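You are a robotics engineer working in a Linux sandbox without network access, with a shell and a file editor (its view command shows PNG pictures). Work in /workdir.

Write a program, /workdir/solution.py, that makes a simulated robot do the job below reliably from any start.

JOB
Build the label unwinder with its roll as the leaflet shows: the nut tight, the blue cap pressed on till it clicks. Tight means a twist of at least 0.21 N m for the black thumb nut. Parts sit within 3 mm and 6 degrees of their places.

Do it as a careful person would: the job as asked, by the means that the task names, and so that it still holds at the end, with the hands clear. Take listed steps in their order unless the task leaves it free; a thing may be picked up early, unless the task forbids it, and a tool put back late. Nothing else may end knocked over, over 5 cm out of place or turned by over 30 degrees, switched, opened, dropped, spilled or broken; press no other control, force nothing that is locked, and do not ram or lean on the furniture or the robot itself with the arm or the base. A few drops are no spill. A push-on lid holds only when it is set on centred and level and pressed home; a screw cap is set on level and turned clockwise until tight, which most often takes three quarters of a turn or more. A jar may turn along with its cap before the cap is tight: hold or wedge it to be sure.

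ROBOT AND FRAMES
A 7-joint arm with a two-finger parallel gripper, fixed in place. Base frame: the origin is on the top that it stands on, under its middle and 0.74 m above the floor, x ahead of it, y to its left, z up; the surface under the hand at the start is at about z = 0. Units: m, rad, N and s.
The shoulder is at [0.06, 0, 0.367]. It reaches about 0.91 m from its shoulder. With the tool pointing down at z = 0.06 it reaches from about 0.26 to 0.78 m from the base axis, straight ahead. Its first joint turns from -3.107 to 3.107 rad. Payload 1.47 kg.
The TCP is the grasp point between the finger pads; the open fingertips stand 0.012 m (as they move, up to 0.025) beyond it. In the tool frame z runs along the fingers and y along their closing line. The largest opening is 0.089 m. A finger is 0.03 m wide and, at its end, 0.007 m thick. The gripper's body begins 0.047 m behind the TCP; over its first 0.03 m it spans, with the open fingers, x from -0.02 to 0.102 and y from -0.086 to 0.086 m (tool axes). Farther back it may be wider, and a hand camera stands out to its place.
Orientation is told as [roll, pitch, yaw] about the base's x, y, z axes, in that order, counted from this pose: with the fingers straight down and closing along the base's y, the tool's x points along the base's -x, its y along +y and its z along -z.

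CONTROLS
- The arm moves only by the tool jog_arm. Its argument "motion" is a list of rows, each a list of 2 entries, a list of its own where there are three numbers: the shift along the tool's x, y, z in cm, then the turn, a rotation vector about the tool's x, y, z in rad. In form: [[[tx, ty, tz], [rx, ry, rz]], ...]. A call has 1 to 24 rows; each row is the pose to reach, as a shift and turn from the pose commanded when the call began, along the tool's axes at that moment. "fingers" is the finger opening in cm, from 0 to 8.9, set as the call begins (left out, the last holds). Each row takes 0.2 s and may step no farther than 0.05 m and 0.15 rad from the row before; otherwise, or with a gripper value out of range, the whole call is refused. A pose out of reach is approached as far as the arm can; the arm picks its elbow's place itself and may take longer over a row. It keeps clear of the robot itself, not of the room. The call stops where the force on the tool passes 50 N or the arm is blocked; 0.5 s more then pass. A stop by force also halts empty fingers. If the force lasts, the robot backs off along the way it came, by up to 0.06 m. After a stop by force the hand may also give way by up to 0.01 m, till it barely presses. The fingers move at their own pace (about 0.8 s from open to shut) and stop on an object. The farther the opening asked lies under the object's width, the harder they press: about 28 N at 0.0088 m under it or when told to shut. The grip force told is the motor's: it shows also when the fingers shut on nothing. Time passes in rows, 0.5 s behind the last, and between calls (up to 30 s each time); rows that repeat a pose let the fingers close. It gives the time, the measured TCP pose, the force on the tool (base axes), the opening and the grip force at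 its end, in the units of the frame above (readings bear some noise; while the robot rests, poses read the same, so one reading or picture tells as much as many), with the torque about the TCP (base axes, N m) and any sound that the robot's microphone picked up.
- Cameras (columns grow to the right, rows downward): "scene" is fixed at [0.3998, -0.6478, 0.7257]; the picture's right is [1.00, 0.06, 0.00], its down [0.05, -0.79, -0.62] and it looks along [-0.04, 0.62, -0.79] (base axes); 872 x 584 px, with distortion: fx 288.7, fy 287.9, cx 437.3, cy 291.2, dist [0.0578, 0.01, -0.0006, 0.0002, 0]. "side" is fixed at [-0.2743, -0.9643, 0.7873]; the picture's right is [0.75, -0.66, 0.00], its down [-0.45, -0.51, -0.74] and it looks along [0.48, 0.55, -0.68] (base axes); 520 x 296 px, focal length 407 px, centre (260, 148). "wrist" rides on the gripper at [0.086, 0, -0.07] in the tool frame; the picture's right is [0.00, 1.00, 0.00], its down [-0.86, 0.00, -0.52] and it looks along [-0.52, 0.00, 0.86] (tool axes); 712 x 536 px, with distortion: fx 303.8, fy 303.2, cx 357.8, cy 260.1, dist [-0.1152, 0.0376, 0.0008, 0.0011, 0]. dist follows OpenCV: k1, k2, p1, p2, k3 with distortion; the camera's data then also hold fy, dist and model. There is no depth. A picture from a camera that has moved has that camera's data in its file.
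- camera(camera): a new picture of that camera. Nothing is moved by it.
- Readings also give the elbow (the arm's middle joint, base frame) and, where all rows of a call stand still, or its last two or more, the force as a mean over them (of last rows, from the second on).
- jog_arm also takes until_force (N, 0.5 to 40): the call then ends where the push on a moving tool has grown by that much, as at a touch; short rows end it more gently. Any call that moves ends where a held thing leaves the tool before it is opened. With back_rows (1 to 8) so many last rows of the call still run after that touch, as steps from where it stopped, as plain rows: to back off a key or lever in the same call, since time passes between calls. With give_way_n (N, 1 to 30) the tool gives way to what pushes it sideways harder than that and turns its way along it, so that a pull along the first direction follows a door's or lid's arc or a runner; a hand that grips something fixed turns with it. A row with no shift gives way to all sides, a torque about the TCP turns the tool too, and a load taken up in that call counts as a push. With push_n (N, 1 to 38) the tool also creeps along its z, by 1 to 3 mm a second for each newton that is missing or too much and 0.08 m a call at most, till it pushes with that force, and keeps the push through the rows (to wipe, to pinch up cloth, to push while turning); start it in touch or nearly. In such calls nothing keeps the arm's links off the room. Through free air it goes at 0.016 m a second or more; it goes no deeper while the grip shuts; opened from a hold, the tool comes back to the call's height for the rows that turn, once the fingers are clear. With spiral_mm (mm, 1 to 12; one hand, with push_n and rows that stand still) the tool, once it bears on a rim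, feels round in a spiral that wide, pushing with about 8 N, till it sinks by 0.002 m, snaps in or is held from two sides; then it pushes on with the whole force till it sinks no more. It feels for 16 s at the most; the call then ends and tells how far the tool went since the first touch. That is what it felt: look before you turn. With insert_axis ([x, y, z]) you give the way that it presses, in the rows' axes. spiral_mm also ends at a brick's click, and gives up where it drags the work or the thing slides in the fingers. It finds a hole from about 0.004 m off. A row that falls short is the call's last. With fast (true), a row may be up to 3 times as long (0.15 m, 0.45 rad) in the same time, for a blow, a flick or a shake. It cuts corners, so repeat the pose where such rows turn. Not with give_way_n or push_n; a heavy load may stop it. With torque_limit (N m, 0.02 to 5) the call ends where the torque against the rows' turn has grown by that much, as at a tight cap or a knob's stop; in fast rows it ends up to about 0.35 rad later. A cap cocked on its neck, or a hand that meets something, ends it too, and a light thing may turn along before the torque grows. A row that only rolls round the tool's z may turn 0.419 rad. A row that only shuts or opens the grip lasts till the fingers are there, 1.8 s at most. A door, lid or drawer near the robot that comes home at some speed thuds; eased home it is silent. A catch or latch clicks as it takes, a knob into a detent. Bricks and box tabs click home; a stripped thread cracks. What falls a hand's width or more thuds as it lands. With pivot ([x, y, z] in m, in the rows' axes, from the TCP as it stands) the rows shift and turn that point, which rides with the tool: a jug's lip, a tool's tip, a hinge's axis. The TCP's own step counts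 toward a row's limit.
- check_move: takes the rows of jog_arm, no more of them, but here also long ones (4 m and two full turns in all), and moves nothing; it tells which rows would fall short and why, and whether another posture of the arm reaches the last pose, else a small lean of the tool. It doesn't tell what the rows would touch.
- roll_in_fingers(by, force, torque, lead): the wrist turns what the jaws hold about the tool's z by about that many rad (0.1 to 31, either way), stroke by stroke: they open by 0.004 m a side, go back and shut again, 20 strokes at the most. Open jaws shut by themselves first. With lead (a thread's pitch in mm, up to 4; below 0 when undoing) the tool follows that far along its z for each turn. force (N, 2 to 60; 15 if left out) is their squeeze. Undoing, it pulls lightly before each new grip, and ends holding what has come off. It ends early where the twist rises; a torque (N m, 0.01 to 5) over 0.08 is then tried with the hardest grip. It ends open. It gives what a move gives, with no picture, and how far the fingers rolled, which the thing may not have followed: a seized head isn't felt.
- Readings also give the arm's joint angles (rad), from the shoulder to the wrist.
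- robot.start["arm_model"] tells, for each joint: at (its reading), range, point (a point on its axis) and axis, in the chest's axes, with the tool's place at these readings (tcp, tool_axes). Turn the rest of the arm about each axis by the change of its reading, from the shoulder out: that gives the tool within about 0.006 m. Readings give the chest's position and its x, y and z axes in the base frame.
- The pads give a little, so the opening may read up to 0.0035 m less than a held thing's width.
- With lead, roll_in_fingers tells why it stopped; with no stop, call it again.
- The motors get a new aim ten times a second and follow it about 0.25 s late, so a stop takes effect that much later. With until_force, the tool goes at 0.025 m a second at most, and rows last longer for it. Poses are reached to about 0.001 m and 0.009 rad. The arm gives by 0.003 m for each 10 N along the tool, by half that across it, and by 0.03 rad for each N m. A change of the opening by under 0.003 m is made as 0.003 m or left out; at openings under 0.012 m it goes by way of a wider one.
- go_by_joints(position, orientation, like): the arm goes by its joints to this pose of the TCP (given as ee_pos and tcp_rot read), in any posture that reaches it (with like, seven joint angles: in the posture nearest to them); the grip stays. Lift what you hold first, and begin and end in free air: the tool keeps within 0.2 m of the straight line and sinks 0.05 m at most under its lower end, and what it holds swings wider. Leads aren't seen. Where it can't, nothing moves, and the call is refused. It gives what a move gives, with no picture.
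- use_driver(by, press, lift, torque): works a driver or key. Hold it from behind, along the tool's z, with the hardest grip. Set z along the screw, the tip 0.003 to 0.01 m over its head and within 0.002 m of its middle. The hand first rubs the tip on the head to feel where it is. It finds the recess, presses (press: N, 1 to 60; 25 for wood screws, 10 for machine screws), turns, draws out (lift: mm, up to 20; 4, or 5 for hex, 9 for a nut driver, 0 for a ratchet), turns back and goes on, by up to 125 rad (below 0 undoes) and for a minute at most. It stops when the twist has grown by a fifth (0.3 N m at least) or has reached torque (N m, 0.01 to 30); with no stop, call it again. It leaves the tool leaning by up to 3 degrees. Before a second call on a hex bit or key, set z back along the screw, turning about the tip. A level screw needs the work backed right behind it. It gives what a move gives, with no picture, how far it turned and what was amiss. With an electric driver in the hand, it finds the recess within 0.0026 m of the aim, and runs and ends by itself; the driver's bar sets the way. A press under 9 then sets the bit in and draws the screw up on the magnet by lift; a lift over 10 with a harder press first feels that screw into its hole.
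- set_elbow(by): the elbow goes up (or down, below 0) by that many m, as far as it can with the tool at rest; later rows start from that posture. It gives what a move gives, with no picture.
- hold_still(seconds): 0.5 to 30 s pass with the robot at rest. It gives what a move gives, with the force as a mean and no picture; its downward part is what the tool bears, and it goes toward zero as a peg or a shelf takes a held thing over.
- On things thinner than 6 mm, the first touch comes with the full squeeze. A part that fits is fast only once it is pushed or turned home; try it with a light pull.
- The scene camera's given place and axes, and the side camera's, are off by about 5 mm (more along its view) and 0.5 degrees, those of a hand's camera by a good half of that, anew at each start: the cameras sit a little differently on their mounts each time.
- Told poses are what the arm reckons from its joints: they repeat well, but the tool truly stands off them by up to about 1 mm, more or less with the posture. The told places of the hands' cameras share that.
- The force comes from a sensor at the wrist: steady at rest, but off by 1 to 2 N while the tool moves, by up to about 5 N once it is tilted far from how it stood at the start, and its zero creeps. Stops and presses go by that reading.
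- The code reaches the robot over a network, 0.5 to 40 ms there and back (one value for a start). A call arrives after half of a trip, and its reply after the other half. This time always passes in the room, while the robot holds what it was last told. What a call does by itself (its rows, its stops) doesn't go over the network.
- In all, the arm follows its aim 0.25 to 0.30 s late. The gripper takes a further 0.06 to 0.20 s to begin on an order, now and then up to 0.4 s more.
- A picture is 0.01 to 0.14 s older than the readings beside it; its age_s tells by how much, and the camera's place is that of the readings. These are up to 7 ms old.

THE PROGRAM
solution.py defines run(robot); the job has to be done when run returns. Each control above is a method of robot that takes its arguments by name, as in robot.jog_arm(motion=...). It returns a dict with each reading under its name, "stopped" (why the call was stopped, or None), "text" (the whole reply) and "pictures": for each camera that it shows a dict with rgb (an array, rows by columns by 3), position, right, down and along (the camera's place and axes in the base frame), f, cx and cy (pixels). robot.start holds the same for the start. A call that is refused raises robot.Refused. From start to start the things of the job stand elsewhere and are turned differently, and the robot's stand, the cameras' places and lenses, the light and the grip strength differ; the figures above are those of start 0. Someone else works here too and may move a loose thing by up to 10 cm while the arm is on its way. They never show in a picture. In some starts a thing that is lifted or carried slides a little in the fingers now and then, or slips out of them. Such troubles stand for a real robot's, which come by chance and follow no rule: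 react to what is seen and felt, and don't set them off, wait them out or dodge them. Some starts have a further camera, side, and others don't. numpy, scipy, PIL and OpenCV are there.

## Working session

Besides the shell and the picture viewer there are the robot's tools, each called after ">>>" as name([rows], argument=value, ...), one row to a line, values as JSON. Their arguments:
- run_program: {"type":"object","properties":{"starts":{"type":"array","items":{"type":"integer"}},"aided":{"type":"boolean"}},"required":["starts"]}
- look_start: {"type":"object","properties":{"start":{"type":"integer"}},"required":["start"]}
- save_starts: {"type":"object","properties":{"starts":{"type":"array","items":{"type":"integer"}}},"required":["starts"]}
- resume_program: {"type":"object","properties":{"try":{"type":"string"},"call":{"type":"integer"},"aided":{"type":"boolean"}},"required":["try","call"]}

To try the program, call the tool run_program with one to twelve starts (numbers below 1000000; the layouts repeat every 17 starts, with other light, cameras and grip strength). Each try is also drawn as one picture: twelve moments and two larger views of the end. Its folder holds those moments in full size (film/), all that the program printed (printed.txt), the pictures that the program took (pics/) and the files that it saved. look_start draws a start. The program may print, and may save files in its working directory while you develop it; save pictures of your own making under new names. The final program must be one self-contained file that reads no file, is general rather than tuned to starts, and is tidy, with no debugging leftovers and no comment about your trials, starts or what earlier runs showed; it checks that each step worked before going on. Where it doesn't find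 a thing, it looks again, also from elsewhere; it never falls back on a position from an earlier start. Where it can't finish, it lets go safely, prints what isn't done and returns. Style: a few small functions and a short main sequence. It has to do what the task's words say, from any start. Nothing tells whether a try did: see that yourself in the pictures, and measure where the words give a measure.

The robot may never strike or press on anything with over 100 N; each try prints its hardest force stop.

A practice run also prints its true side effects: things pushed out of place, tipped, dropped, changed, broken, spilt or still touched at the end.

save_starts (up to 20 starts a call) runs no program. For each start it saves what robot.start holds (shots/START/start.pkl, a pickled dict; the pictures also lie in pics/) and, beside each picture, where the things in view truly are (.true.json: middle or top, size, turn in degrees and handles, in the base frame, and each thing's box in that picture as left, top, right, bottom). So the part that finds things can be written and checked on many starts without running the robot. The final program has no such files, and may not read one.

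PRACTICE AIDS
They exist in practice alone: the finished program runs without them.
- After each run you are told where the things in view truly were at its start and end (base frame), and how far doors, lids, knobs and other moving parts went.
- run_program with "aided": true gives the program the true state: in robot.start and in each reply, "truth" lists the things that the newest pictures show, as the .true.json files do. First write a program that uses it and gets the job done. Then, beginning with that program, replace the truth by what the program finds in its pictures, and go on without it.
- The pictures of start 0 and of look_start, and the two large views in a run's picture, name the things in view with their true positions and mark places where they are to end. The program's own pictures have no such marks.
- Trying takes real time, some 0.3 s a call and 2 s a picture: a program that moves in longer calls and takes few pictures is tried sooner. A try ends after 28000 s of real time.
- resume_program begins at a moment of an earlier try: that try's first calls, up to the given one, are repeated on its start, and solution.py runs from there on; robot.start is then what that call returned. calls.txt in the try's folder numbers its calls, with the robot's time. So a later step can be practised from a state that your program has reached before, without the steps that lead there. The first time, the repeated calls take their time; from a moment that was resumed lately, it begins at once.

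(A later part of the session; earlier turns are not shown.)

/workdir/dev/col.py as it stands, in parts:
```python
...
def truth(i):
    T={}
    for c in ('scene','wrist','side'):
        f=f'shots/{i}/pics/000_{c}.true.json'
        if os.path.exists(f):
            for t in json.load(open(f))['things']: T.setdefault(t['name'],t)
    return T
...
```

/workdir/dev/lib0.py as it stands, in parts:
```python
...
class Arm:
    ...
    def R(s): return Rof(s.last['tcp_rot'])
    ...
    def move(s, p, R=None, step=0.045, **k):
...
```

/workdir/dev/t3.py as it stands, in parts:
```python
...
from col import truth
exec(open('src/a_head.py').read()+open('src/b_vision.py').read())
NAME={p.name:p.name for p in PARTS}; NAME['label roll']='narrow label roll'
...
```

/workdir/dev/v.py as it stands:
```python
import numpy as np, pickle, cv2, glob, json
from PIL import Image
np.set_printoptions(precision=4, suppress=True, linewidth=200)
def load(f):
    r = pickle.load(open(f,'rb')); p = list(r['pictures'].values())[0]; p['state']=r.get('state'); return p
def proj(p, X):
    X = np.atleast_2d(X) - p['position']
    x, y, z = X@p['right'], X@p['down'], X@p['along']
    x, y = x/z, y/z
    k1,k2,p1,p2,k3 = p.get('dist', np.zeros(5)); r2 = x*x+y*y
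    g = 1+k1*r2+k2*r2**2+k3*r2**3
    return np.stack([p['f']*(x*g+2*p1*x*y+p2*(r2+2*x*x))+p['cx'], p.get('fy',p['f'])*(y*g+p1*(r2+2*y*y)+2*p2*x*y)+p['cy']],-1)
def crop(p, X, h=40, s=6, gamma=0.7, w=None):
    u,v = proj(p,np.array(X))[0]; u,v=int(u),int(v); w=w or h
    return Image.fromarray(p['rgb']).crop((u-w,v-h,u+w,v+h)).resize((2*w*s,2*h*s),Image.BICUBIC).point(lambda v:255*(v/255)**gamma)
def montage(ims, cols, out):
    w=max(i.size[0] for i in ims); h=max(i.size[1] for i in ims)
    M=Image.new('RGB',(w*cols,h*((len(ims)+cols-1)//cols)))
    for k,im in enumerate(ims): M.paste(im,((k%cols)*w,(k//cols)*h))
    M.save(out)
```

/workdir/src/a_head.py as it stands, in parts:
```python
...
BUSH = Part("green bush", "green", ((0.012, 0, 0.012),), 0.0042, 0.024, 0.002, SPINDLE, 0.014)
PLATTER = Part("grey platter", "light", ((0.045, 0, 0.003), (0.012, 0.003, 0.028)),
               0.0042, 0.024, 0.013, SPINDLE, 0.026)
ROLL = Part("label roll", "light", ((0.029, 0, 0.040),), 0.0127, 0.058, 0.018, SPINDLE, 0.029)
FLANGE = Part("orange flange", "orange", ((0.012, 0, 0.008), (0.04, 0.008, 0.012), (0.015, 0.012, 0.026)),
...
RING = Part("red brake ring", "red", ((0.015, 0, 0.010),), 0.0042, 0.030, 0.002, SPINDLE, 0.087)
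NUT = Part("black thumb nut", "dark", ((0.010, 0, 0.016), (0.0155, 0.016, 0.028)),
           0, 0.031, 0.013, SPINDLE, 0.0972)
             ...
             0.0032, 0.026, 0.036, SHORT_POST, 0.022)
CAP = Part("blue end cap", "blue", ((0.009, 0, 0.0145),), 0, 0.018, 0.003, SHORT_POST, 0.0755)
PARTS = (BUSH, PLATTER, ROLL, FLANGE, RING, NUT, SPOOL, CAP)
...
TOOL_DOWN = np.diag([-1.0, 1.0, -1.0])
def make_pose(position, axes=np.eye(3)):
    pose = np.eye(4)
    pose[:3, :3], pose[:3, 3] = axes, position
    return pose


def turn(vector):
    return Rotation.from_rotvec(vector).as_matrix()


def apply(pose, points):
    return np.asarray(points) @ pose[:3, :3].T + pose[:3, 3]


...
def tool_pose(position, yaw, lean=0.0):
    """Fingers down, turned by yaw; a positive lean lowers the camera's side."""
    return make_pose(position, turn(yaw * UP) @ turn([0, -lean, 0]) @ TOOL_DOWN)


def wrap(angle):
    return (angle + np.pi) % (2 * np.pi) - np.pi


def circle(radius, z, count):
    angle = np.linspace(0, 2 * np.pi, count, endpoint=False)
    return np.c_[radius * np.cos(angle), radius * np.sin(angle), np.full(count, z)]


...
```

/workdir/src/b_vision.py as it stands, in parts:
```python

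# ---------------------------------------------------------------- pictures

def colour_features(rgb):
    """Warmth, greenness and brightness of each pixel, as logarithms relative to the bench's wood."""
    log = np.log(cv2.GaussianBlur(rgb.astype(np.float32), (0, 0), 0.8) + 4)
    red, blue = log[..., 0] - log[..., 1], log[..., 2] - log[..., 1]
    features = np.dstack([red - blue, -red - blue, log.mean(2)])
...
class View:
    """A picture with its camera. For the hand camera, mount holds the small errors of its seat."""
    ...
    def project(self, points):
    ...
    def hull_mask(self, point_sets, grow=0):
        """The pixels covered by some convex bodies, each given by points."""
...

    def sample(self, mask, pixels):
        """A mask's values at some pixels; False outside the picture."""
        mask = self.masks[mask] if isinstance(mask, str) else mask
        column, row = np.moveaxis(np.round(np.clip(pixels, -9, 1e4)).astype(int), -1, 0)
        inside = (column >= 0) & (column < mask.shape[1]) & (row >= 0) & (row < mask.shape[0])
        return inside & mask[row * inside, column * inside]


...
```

View /workdir/pics/a.png

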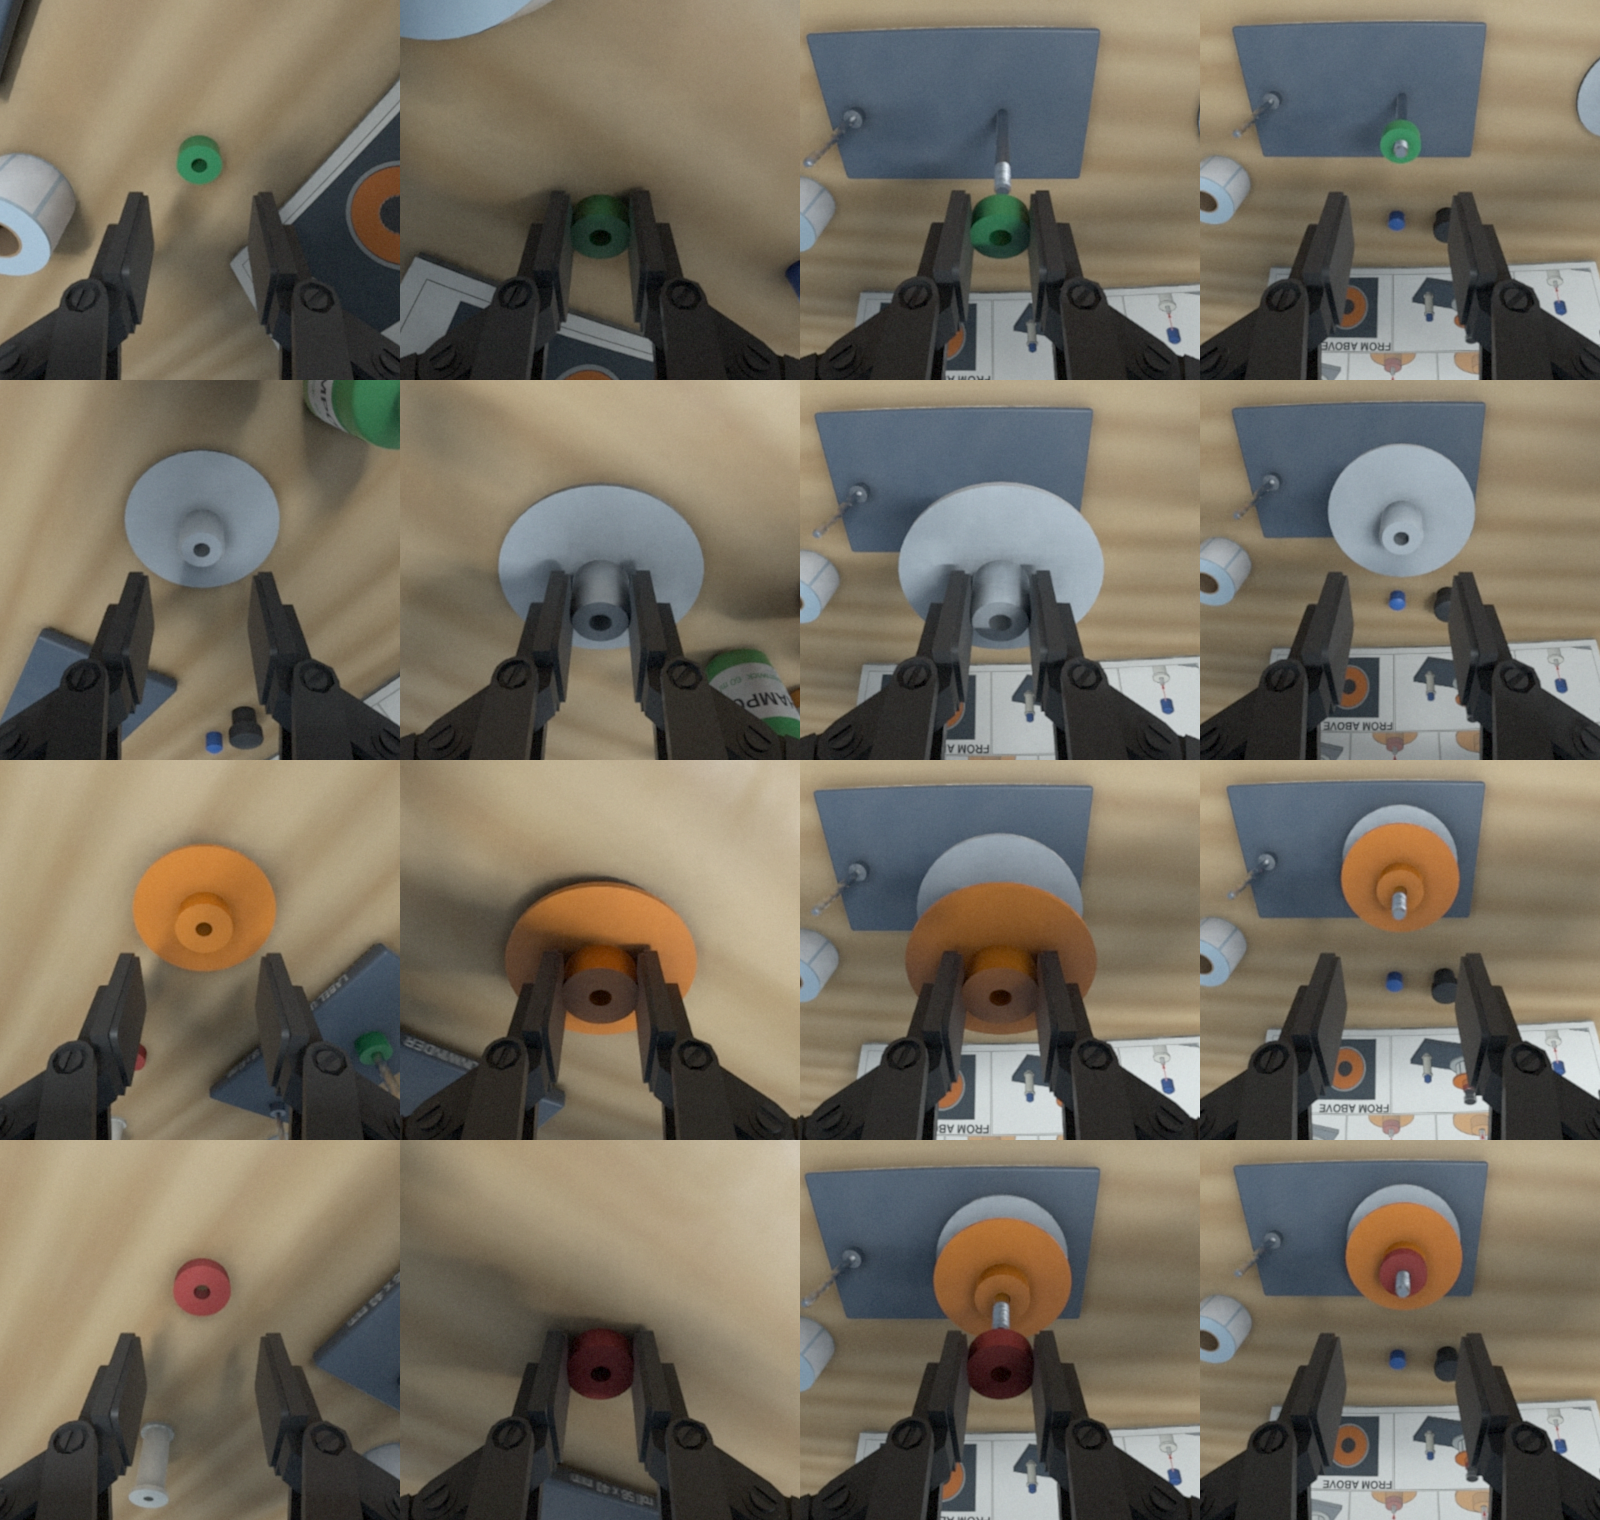

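View /workdir/pics/b.png

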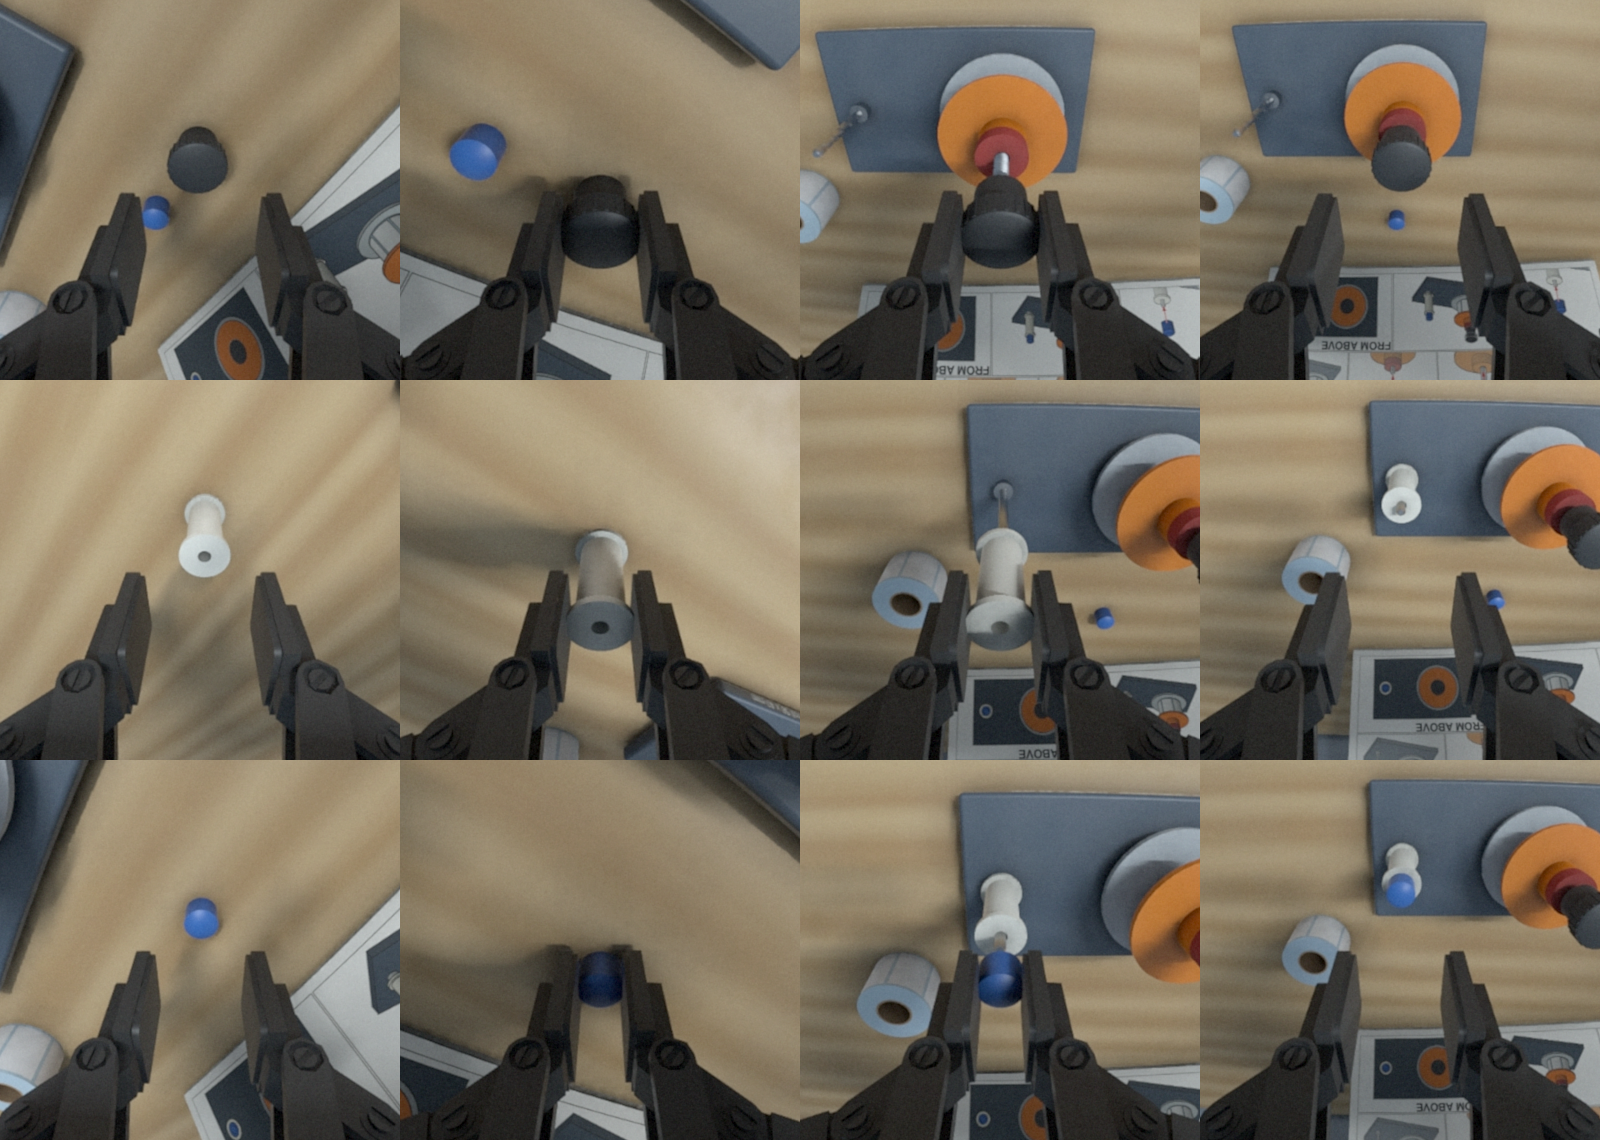

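```bash
cd /workdir; cat > src/c_fit.py <<'E'


# ---------------------------------------------------------------- measuring by outlines

def inside_part(part, points, margin=0.0):
    across, z = np.hypot(points[..., 0], points[..., 1]), points[..., 2]
    return np.any([(across < r + margin) & (z > low - margin) & (z < high + margin) for r, low, high in part.shape], 0)


def part_outline(part, eye):
    """Points and tangents of a part's silhouette and of its hole, as seen from eye, in the part's frame."""
    points, tangents = [], []
    bearing, distance = np.arctan2(eye[1], eye[0]), np.hypot(eye[0], eye[1])
    for radius, low, high in part.shape:
        for z in (low, high):
            points.append(circle(radius, z, int(24 + 1500 * radius)))
            tangents.append(np.cross(UP, points[-1]) / radius)
        for side in (1, -1) if distance > radius else ():
            angle = bearing + side * np.arccos(radius / distance)
            points.append(radius * np.array([np.cos(angle), np.sin(angle), 0]) + np.arange(low, high, 0.002)[:, None] * UP)
            tangents.append(np.tile(UP, (len(points[-1]), 1)))
    points, tangents = np.vstack(points), np.vstack(tangents)
    rays = (eye - points) / np.linalg.norm(eye - points, axis=1)[:, None]
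    along = points[:, None] + np.arange(-0.06, 0.06, 0.001)[:, None] * rays[:, None]
    keep = ~inside_part(part, along, -0.0002).any(1)
    points, tangents = points[keep], tangents[keep]
    if part.bore and eye[2] > part.height + 0.3 * distance:
        hole = circle(part.bore, part.height, 24)
        points, tangents = np.vstack([points, hole]), np.vstack([tangents, np.cross(UP, hole) / part.bore])
    return points, tangents


def plate_outline(eye):
    """The same for the plate's rounded top edges; those facing the eye merge with their shadows and are left out."""
    points, tangents = [], []
    for axis, side in product((0, 1), (1, -1)):
        out = side * np.eye(3)[axis]
        if eye @ out < PLATE[axis] / 2:
            tangent = np.cross(UP, out)
            middle = out * (PLATE[axis] / 2 - PLATE_ROUNDING) + UP * (PLATE[2] - PLATE_ROUNDING)
            graze = np.cross(eye - middle, tangent)
            graze *= np.sign(graze @ out) * PLATE_ROUNDING / np.linalg.norm(graze)
            half = PLATE[1 - axis] / 2 - 0.008
            points.append(middle + graze + np.arange(-half, half, 0.003)[:, None] * tangent)
            tangents.append(np.tile(tangent, (len(points[-1]), 1)))
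    return np.vstack(points), np.vstack(tangents)


def find_edges(view, outline, pose, reach, hidden=None):
    """For the outline's points in plain view: the point, the nearest strong edge, its normal and its strength."""
    points, tangents = outline(apply(np.linalg.inv(pose), view.pose[:3, 3]))
    keep = view.shows(apply(pose, points))
    if hidden is not None:
        keep &= ~view.sample(view.hull_mask(hidden, grow=3), view.project(apply(pose, points)))
    points, tangents = points[keep], tangents[keep]
    if not len(points):
        return points, np.zeros((0, 2)), np.zeros((0, 2)), np.zeros(0)
    pixels = view.project(apply(pose, points))
    along = view.project(apply(pose, points + 1e-4 * tangents)) - pixels
    along /= np.linalg.norm(along, axis=1)[:, None] + 1e-12
    normal = along[:, ::-1] * [-1, 1]
    steps = np.arange(-reach - 1, reach + 1.1, 0.5)
    profile = 0
    for aside in (-1, 0, 1):
        grid = (pixels[:, None] + steps[:, None] * normal[:, None] + aside * along[:, None]).astype(np.float32)
        profile = profile + cv2.remap(view.image, grid[..., 0], grid[..., 1], cv2.INTER_CUBIC, None, cv2.BORDER_REPLICATE) / 3
    change = profile[:, 2:] - profile[:, :-2]
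    grey = change.mean(2, keepdims=True)
    slope, steps = np.linalg.norm(0.5 * grey + change - grey, axis=2), steps[1:-1]
    peak = 1 + np.argmax((slope * np.exp(-0.5 * (steps / reach) ** 2))[:, 1:-1], 1)
    before, at, after = (slope[np.arange(len(peak)), peak + k] for k in (-1, 0, 1))
    offset = steps[peak] + 0.5 * np.clip(0.5 * (before - after) / np.minimum(before - 2 * at + after, -1e-6), -1, 1)
    return points, pixels + offset[:, None] * normal, normal, at


def fit_outline(views, outline, guess, spread, reach=6, hidden=None, calibrate=False):
    """The pose that lays an outline on the pictures' edges, and the share of the outline that fits there.

    spread tells how far the pose may differ from the guess: three shifts and three turns in its own frame.
    With calibrate, the hand camera's mount is fitted along with it.
    """
    scale = np.r_[spread, MOUNT_SPREAD] if calibrate else np.array(spread, float)
    free = np.flatnonzero(scale)

    def pose_of(values):
        full = np.zeros(len(scale))
        full[free] = values * scale[free]
        if calibrate:
            views[0].mount[:] = full[6:]
        return guess @ make_pose(full[:3], turn(full[3:6]))

    def misfit(values, edges):
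        pose = pose_of(values)
        return np.concatenate([((view.project(apply(pose, points)) - pixels) * normal).sum(1) + 9 * (strength < EDGE)
                               for view, (points, pixels, normal, strength) in zip(views, edges)])

    values = np.r_[np.zeros(6), views[0].mount / MOUNT_SPREAD][free]
    for span in (reach, reach, (reach + 2) / 2, 2, 2):
        edges = [find_edges(view, outline, pose_of(values), span, hidden) for view in views]
        strong = [[item[edge[3] >= EDGE] for item in edge] for edge in edges]
        values = least_squares(lambda v: np.r_[misfit(v, strong), 0.3 * v], values, loss="cauchy",
                               f_scale=span / 4, diff_step=None, max_nfev=12).x
    errors = misfit(values, edges)
    return pose_of(values), float((np.abs(errors) < 1).sum() / max(len(errors), 25))
E
python3 - <<'E'
import re
s=open('/workdir/src/b_vision.py').read()
s=s.replace('''    def sample(self, mask, pixels):''','''    def shows(self, points):
        """Which points lie in the picture and not behind the hand."""
        pixels = self.project(points)
        if self.tool is None:
            return self.sample("seen", pixels)
        local = apply(np.linalg.inv(self.tool), points)
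        between = (np.abs(local[..., 1]) < self.opening / 2 - 0.0005) & (local[..., 2] > -0.02)
        return self.sample("seen", pixels) | between & self.sample("picture", pixels)

    def sample(self, mask, pixels):''')
s=s.replace('''# ---------------------------------------------------------------- pictures
''','''# ---------------------------------------------------------------- pictures

MOUNT_SPREAD = np.array([0.003, 0.003, 0.003, 0.005, 0.005, 0.005])
EDGE = 1.5              # the least step in colour per pixel that counts as an edge

''')
open('/workdir/src/b_vision.py','w').write(s)
E
cat > dev/base.py <<'E'
import sys,os,time; sys.path.insert(0,'dev')
from v import *
from functools import partial
exec(''.join(open(f).read() for f in sorted(glob.glob('src/[a-c]_*.py'))))
def toolof(st): return make_pose(st['ee_pos'],Rotation.from_euler('xyz',st['tcp_rot']).as_matrix()@TOOL_DOWN)
def mkview(f,mount):
    p=load(f); st=p['state']; v=View(p,mount,toolof(st) if st else None,st['width'] if st else None); v.rgb=p['rgb']; return v
def draw(v,outline,pose,h=60,s=4,hidden=None):
    pts,px,n,g=find_edges(v,outline,pose,2,hidden); m=v.project(apply(pose,pts))
    c=v.project(pose[:3,3]+pose[:3,2]*0.012).astype(int)
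    im=np.array(Image.fromarray(v.rgb).crop((c[0]-h,c[1]-h,c[0]+h,c[1]+h)).resize((2*h*s,2*h*s),Image.BICUBIC).point(lambda v:255*(v/255)**0.7))
    for a,b,gg,nn in zip(m,px,g,n):
        q=((a-c+h+0.5)*s).astype(int); ok=gg>=EDGE and abs((a-b)@nn)<1
        cv2.circle(im,(int(q[0]),int(q[1])),1,(0,255,0) if ok else (255,0,255),-1)
    return Image.fromarray(im)
E
cat > dev/t4.py <<'E'
exec(open('dev/base.py').read())
mount=np.zeros(6)
vs=[mkview(f'runs/003_start0/base{k}.pkl',mount) for k in range(18)]
g=make_pose([.262,-.452,0],turn(-1.55*UP))
for sel in (range(18),[0,2,7,16,17],[0,1,2,7],range(18)):
    mount[:]=0; t0=time.time()
    P,q=fit_outline([vs[k] for k in sel],plate_outline,g,[.01,.01,0,0,0,.1],10,calibrate=True)
    print(P[:2,3]*1000,np.degrees(np.arctan2(P[1,0],P[0,0])),q,mount[:3]*1000,np.degrees(mount[3:]),time.time()-t0)
np.save('dev/mount0.npy',mount)
from col import truth
T=truth(0); ims=[]
for part in PARTS:
    n=part.name.split()[-1]; c=T[part.name if n!='roll' else 'narrow label roll']['centre']
    for f in (f'runs/002_start0/part_{n}.pkl',f'runs/005_start0/{n}_over.pkl',f'runs/005_start0/{n}_grip.pkl'):
        if n in('roll','ring') and '005' in f: continue
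        v=mkview(f,mount); t0=time.time()
        P,q=fit_outline([v],partial(part_outline,part),make_pose([c[0],c[1],0]),[.01,.01,0,0,0,0],4)
        print(n,f[-10:],(P[:2,3]-c[:2])*1000,round(q,2),round(time.time()-t0,2)); ims.append(draw(v,partial(part_outline,part),P,50 if part.radius<0.02 else 100,4 if part.radius<0.02 else 2))
montage(ims,5,'pics/a.png')
E
python3 dev/t4.py
```

```text
[ 261.0692 -450.7491] -89.89633716574174 0.9228617106314948 [1.7529 1.3683 0.6639] [-0.0072 -0.3504  0.0505] 0.7380046844482422
[ 260.9433 -450.726 ] -89.92649154238119 0.9647058823529412 [1.7903 0.9236 0.6943] [-0.0483 -0.3264  0.0518] 0.14870953559875488
[ 260.8089 -450.723 ] -90.00127062462542 0.979890310786106 [0.3508 0.8356 0.6103] [-0.0834 -0.0072  0.2063] 0.15767502784729004
[ 261.0692 -450.7491] -89.89633716574174 0.9228617106314948 [1.7529 1.3683 0.6639] [-0.0072 -0.3504  0.0505] 0.8161013126373291
bush t_bush.pkl [-0.2754  0.0804] 0.94 0.02
bush h_over.pkl [ 0.5675 -0.9355] 1.0 0.02
bush h_grip.pkl [-0.5108  0.1649] 0.93 0.02
platter latter.pkl [ 1.6437 -1.5497] 0.75 0.03
platter r_over.pkl [ 0.9694 -2.0781] 0.84 0.03
platter r_grip.pkl [-0.2904  0.0113] 0.55 0.03
roll t_roll.pkl [ 0.7586 -0.3387] 0.85 0.02
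flange flange.pkl [ 0.2863 -0.5974] 0.98 0.03
flange e_over.pkl [-0.2891 -1.3522] 1.0 0.03
flange e_grip.pkl [-0.0945 -0.7524] 0.95 0.03
ring t_ring.pkl [ 0.6989 -1.466 ] 1.0 0.02
nut rt_nut.pkl [ 0.2833 -1.5601] 0.61 0.03
nut t_over.pkl [ 0.6951 -1.2731] 0.7 0.03
nut t_grip.pkl [-0.1459 -0.8987] 0.54 0.03
spool _spool.pkl [ 1.205  -0.5006] 0.91 0.03
spool l_over.pkl [ 1.5047 -1.0596] 0.99 0.03
spool l_grip.pkl [-0.8167 -0.1295] 0.86 0.02
cap rt_cap.pkl [ 0.3753 -1.4755] 1.0 0.02
cap p_over.pkl [ 0.4664 -0.9885] 0.93 0.02
cap p_grip.pkl [-0.4443 -1.2396] 0.73 0.03
```

View /workdir/pics/a.png

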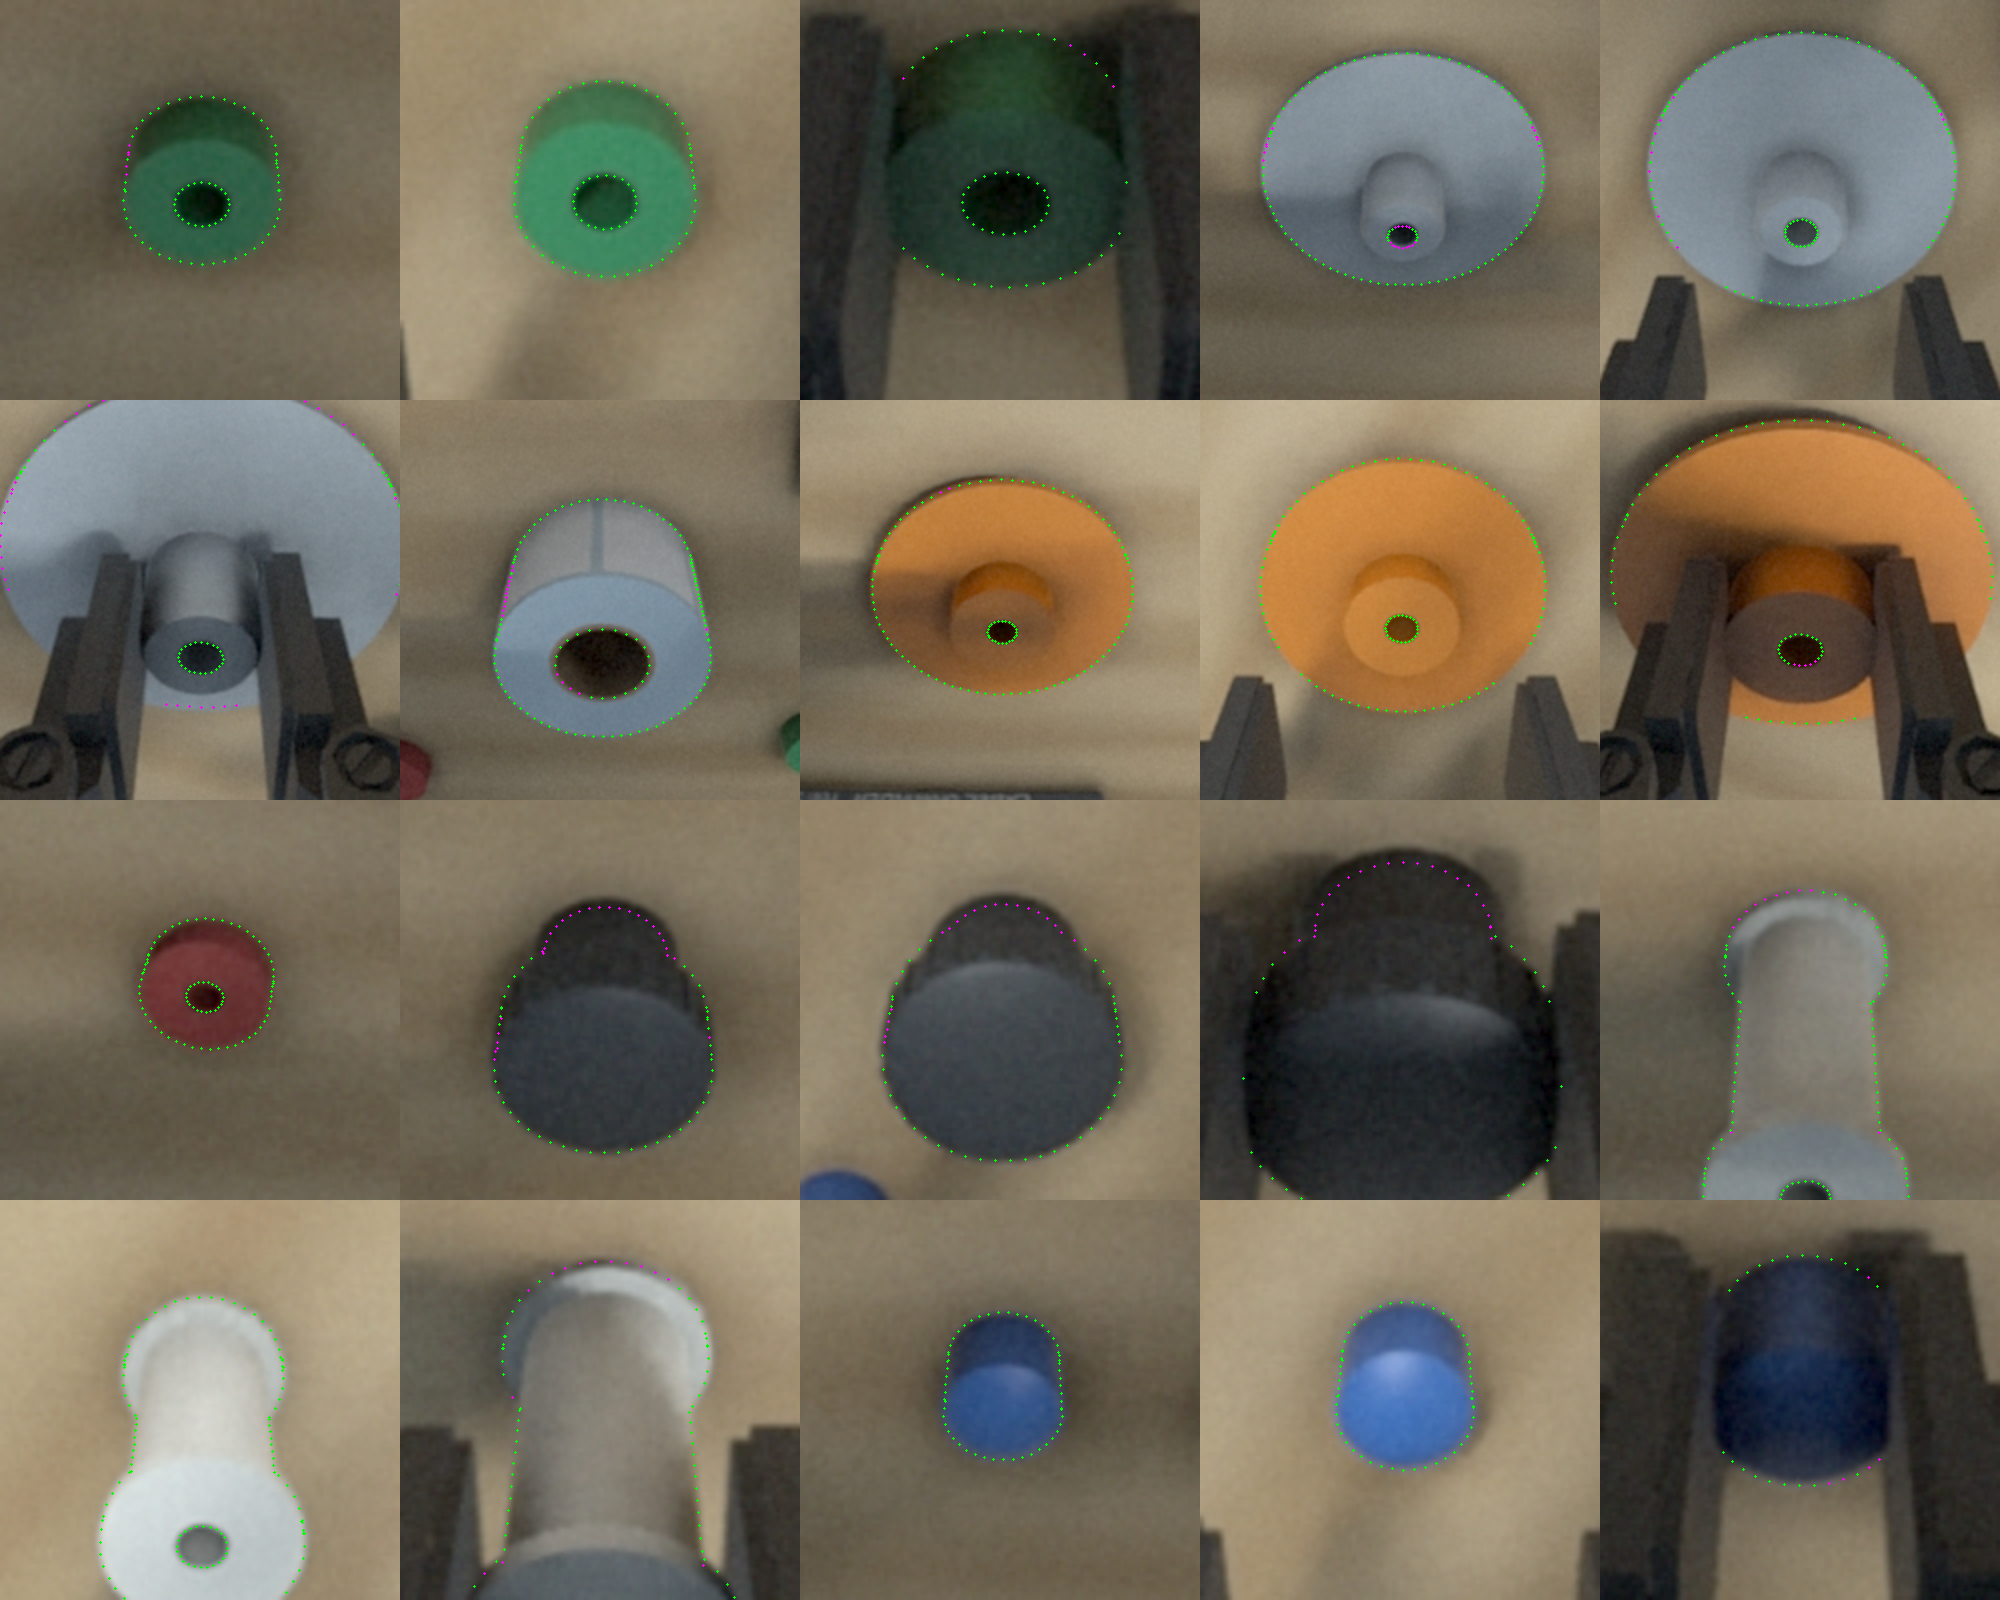

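```bash
cd /workdir; cat > dev/t5.py <<'E'
exec(open('dev/base.py').read())
from dataclasses import replace
from scipy.optimize import minimize
mount=np.load('dev/mount0.npy')
from col import truth
T=truth(0)
def run(part,make,x0):
    n=part.name.split()[-1]; c=T[part.name if n!='roll' else 'narrow label roll']['centre']
    vs=[mkview(f,mount) for f in (f'runs/002_start0/part_{n}.pkl',f'runs/005_start0/{n}_over.pkl',f'runs/005_start0/{n}_grip.pkl')[:1 if n=='roll' else 3]]
    def cost(x):
        p=make(part,x/1000); tot=0
        for v in vs:
            P,q=fit_outline([v],partial(part_outline,p),make_pose([c[0],c[1],0]),[.01,.01,0,0,0,0],4)
            pts,px,nn,g=find_edges(v,partial(part_outline,p),P,3); e=((v.project(apply(P,pts))-px)*nn).sum(1)
            tot+=np.mean(np.log1p((e/0.7)**2))
        return tot
    x=np.array(x0,float); c0=best=cost(x)
    for st in (1,.5,.25,.125):
        imp=True
        while imp:
            imp=False
            for i in range(len(x)):
                for s in (st,-st):
                    y=x.copy(); y[i]+=s; cc=cost(y)
                    if cc<best-1e-3: best,x,imp=cc,y,True
    print(n,x,round(c0,2),round(best,2))
run(NUT,lambda p,x:replace(p,shape=((x[0],0,x[1]),(x[2],x[1],x[3]))),[11,15,15.2,28])
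run(PLATTER,lambda p,x:replace(p,shape=((x[0],0,x[1]),(.012,x[1],x[2])),bore=x[3]),[45,3,28,4.2])
run(CAP,lambda p,x:replace(p,shape=((x[0],0,x[1]),)),[9,14.5])
run(SPOOL,lambda p,x:replace(p,shape=((x[0],0,x[1]),(x[2],x[1],.052-x[1]),(x[0],.052-x[1],.052)),bore=x[3]),[13,3,10,3.2])
run(FLANGE,lambda p,x:replace(p,shape=((.012,0,x[0]),(x[3],x[0],x[1]),(.015,x[1],.026)),bore=x[2]),[8,12,4.2,40])
run(ROLL,lambda p,x:replace(p,shape=((x[0],0,.04),),bore=x[1]),[29,12.7])
run(BUSH,lambda p,x:replace(p,shape=((x[0],0,x[2]),),bore=x[1]),[12,4.2,12])
E
python3 dev/t5.py
```

```text
nut [11.875 18.    15.95  27.5  ] 3.23 0.47
platter [45.625  2.5   26.5    4.325] 2.44 0.94
cap [ 9.   13.75] 1.27 0.53
spool [13.     3.375 10.125  3.325] 0.96 0.85
flange [ 8.5 12.5  4.2 40. ] 0.86 0.69
roll [29.375 14.075] 0.52 0.21
bush [11.875  4.325 12.375] 0.76 0.61
```

```bash
cd /workdir; python3 - <<'E'
s=open('src/a_head.py').read()
s=s.replace("((0.045, 0, 0.003), (0.012, 0.003, 0.028))","((0.0455, 0, 0.0025), (0.012, 0.0025, 0.027))")
s=s.replace("((0.029, 0, 0.040),), 0.0127","((0.0293, 0, 0.040),), 0.014")
s=s.replace("((0.010, 0, 0.016), (0.0155, 0.016, 0.028))","((0.0118, 0, 0.018), (0.0158, 0.018, 0.0275))")
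s=s.replace("((0.009, 0, 0.0145),)","((0.009, 0, 0.0138),)")
open('src/a_head.py','w').write(s)
E
cat > src/d_arm.py <<'E'


# ---------------------------------------------------------------- the arm

STILL = [[0, 0, 0], [0, 0, 0]]


class Kinematics:
    """The arm's joints, kept in the postures where the upper arm is not twisted."""

    def __init__(self, start):
        model = start["arm_model"]
        chest = make_pose(start["chest position"], np.transpose(start["chest axes"]))
        self.points, self.axes = apply(chest, model["point"]), np.array(model["axis"]) @ chest[:3, :3].T
        self.angles, self.limits = np.array(model["at"]), np.array(model["range"])
        self.tool = chest @ make_pose(model["tcp"], Rotation.from_matrix(np.transpose(model["tool_axes"])).as_matrix())
        self.column = self.points[0, :2]

    def polar(self, position):
        """Distance and bearing from the first joint's axis."""
        x, y = position[:2] - self.column
        return np.hypot(x, y), np.arctan2(y, x)

    def forward(self, joints):
        moved, points, axes = np.eye(4), [], []
        for point, axis, spin in zip(self.points, self.axes, turn(self.axes * (joints - self.angles)[:, None])):
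            points.append(apply(moved, point))
            axes.append(moved[:3, :3] @ axis)
            moved = moved @ make_pose(point - spin @ point, spin)
        return moved @ self.tool, np.array(points), np.array(axes)

    def solve(self, pose):
        """Joint angles that reach a pose with some room to spare, or None."""
        bearing = self.polar(pose[:3, 3] - 0.2 * pose[:3, 2])[1]
        joints = np.array([bearing, 0.3, 0, 1.3, 0, 1.5, np.pi + bearing - yaw_of(pose)])
        for _ in range(25):
            tool, points, axes = self.forward(joints)
            error = np.r_[pose[:3, 3] - tool[:3, 3], 0.3 * turn_between(tool, pose)]
            if np.linalg.norm(error) < 2e-4:
                joints[6] = wrap(joints[6])
                inside = np.all((joints > self.limits[:, 0] + 0.04) & (joints < self.limits[:, 1] - 0.04))
                return joints if inside and joints[3] < STRETCHED else None
            jacobian = np.c_[np.cross(axes, tool[:3, 3] - points), 0.3 * axes].T * [1, 1, 0, 1, 1, 1, 1]
            step = jacobian.T @ np.linalg.solve(jacobian @ jacobian.T + 1e-5 * np.eye(6), error)
            joints = joints + step / max(1, np.abs(step).max() / 0.5)
        return None
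E
cat >> src/a_head.py <<'E'


def yaw_of(pose):
    return np.arctan2(-pose[0, 1], pose[1, 1])


def turn_between(start, goal):
    """The rotation vector, in the base frame, from one pose's axes to another's."""
    return Rotation.from_matrix(goal[:3, :3] @ start[:3, :3].T).as_rotvec()
E
cat > dev/t6.py <<'E'
exec(open('dev/base.py').read()); STRETCHED=9; exec(open('src/d_arm.py').read())
for i in (0,2,10):
    s=pickle.load(open(f'shots/{i}/start.pkl','rb')); K=Kinematics(s); t0=time.time(); print(s['joint angles'],K.solve(toolof(s)),time.time()-t0)
for r in (.12,.14,.16,.18,.2,.25,.3,.4,.6,.68,.7,.71,.72):
    print(r,*[np.round(q,2) if (q:=K.solve(tool_pose([.06+r,0,z],np.pi))) is not None else None for z in (.03,.15,.3)])
E
python3 dev/t6.py; python3 - <<'E'
import pickle
print(pickle.load(open('/workdir/shots/0/start.pkl','rb'))['text'])
E
```

```text
[-1.627, 0.016, -0.01, 1.829, 0.002, 1.297, 1.504] [-1.6359  0.0163  0.      1.8291  0.0022  1.2966  1.5055] 0.0013451576232910156
[-1.74, -0.946, 1.246, 2.26, 0.897, 1.4, 2.239] [-0.1927 -0.1812  0.      2.3373  0.0024  0.9858  2.9475] 0.0012433528900146484
[-1.473, 0.67, 1.784, 2.121, -0.689, 1.269, -2.534] None 0.0009200572967529297
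0.12 None None [-0.   -1.51  0.    2.99 -0.    1.67 -0.  ]
0.14 None None [-0.   -1.39  0.    2.97 -0.    1.57 -0.  ]
0.16 None None [-0.   -1.27  0.    2.94 -0.    1.47 -0.  ]
0.18 None None [-0.   -1.16  0.    2.91 -0.    1.39 -0.  ]
0.2 [-0.    0.33  0.    3.09  0.   -0.28 -0.  ] None [-0.   -1.04  0.    2.88 -0.    1.31 -0.  ]
0.25 [-0.    0.33  0.    2.95  0.   -0.14 -0.  ] [-0.   -0.38  0.    3.02 -0.    0.51 -0.  ] [-0.   -0.79  0.    2.77 -0.    1.17 -0.  ]
0.3 [-0.    0.37  0.    2.8   0.   -0.03 -0.  ] [-0.   -0.19  0.    2.85 -0.    0.48 -0.  ] [-0.   -0.57  0.    2.64 -0.    1.07 -0.  ]
0.4 [-0.    0.5   0.    2.46 -0.    0.18 -0.  ] [-0.    0.11  0.    2.5  -0.    0.53 -0.  ] [-0.   -0.2   0.    2.34 -0.    1.01 -0.  ]
0.6 [-0.    0.89  0.    1.63  0.    0.62 -0.  ] [-0.    0.65  0.    1.66  0.    0.83 -0.  ] [-0.    0.46  0.    1.5   0.    1.18 -0.  ]
0.68 [-0.    1.17  0.    1.09  0.    0.88 -0.  ] [-0.    0.94  0.    1.14  0.    1.06 -0.  ] [-0.    0.84  0.    0.88  0.    1.42 -0.  ]
0.7 [-0.    1.28  0.    0.88  0.    0.98 -0.  ] [-0.    1.05  0.    0.95  0.    1.14 -0.  ] None
0.71 [-0.    1.36  0.    0.73  0.    1.06 -0.  ] [-0.    1.12  0.    0.82  0.    1.2  -0.  ] None
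0.72 None [-0.    1.22  0.    0.63  0.    1.29 -0.  ] None
clock: 0.0
ee_pos: [0.0293, -0.4829, 0.3942]
tcp_rot: [0.0, -0.002, 0.0]
wrist_force: [0.0, 0.0, 0.0]
torque: [0.0, 0.0, 0.0]
width: 0.0889
grip_force: 0.0
joint angles: [-1.627, 0.016, -0.01, 1.829, 0.002, 1.297, 1.504]
elbow: [0.056, -0.057, 0.659]
chest position: [0.0001, -0.0, 0.3671]
chest axes: [[1.0, 0.0004, 0.0], [-0.0004, 1.0, 0.0], [0.0, 0.0, 1.0]]
```

```bash
cd /workdir; sed -i 's/joints\[3\] < STRETCHED/joints[3] > STRETCHED/; s/^STILL = .*/&\nSTRETCHED = 0.72        # the elbow'"'"'s angle where the arm is too straight to work well/' src/d_arm.py; cat src/a_head.py src/d_arm.py dev/lib0.py > solution.py; cat >> solution.py <<'E'
def run(robot):
    a=Arm(robot); K=Kinematics(robot.start)
    def J(t): print(t,a.last['clock'],a.last['ee_pos'],a.last['tcp_rot'],a.last['joint angles'],[x[:200] for x in a.last['text'].split('\n')[:3] if not x.startswith(('clock','ee_pos','tcp_rot'))])
    J('start')
    q7=a.last['joint angles'][6]
    P=tool_pose(a.p,np.sign(q7)*1.2); a.move(P[:3,3],P[:3,:3]); J('turned')
    a.last=robot.set_elbow(by=0.3); J('elbow')
    def go(p,yaw,lean=0):
        P=tool_pose(p,yaw,lean); q=K.solve(P)
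        try:
            a.last=robot.go_by_joints(position=list(map(float,p)),orientation=Rotation.from_matrix(P[:3,:3]@TOOL_DOWN).as_euler('xyz').tolist(),like=q.tolist())
        except robot.Refused as e: print('refused',e)
        J('go %s'%np.round(q,2))
    y=np.sign(q7)*1.2
    go(a.p,y)
    for p,yaw in (([.3,.0,.3],2),([.3,.25,.3],3),([.33,-.1,.25],3.1),([.33,0.1,.25],3.1)):
        P=tool_pose(p,yaw if y>0 else -yaw); a.move(P[:3,3],P[:3,:3]); J('jog %s'%np.round(K.solve(P),2))
    go([.4,0.1,.25],2)
    go([.33,0.1,.25],np.pi)
    for p,lean in (([.26,0.1,.04],0),([.24,0.1,.04],0),([.2,0.1,.04],.2),([.163,0.1,.04],.4),([.163,0.1,.04],.55),([.163,0.1,.04],.7),([.12,0.1,.04],.7),([.2,0.,.14],.4),([.16,0.1,.14],.4),([.16,0.1,.14],.7)):
        P=tool_pose(p,np.pi,lean); d=a.R.T@(P[:3,3]-a.p); rv=Rotation.from_matrix(a.R.T@P[:3,:3]).as_rotvec()
        r=robot.check_move(motion=[[(d*100).tolist(),rv.tolist()]]); q=K.solve(P); print(p,lean,None if q is None else np.round(q,2),list(r)[:9] if lean==0 else '',r['text'][:300])
E
```

```text
(no output)
```

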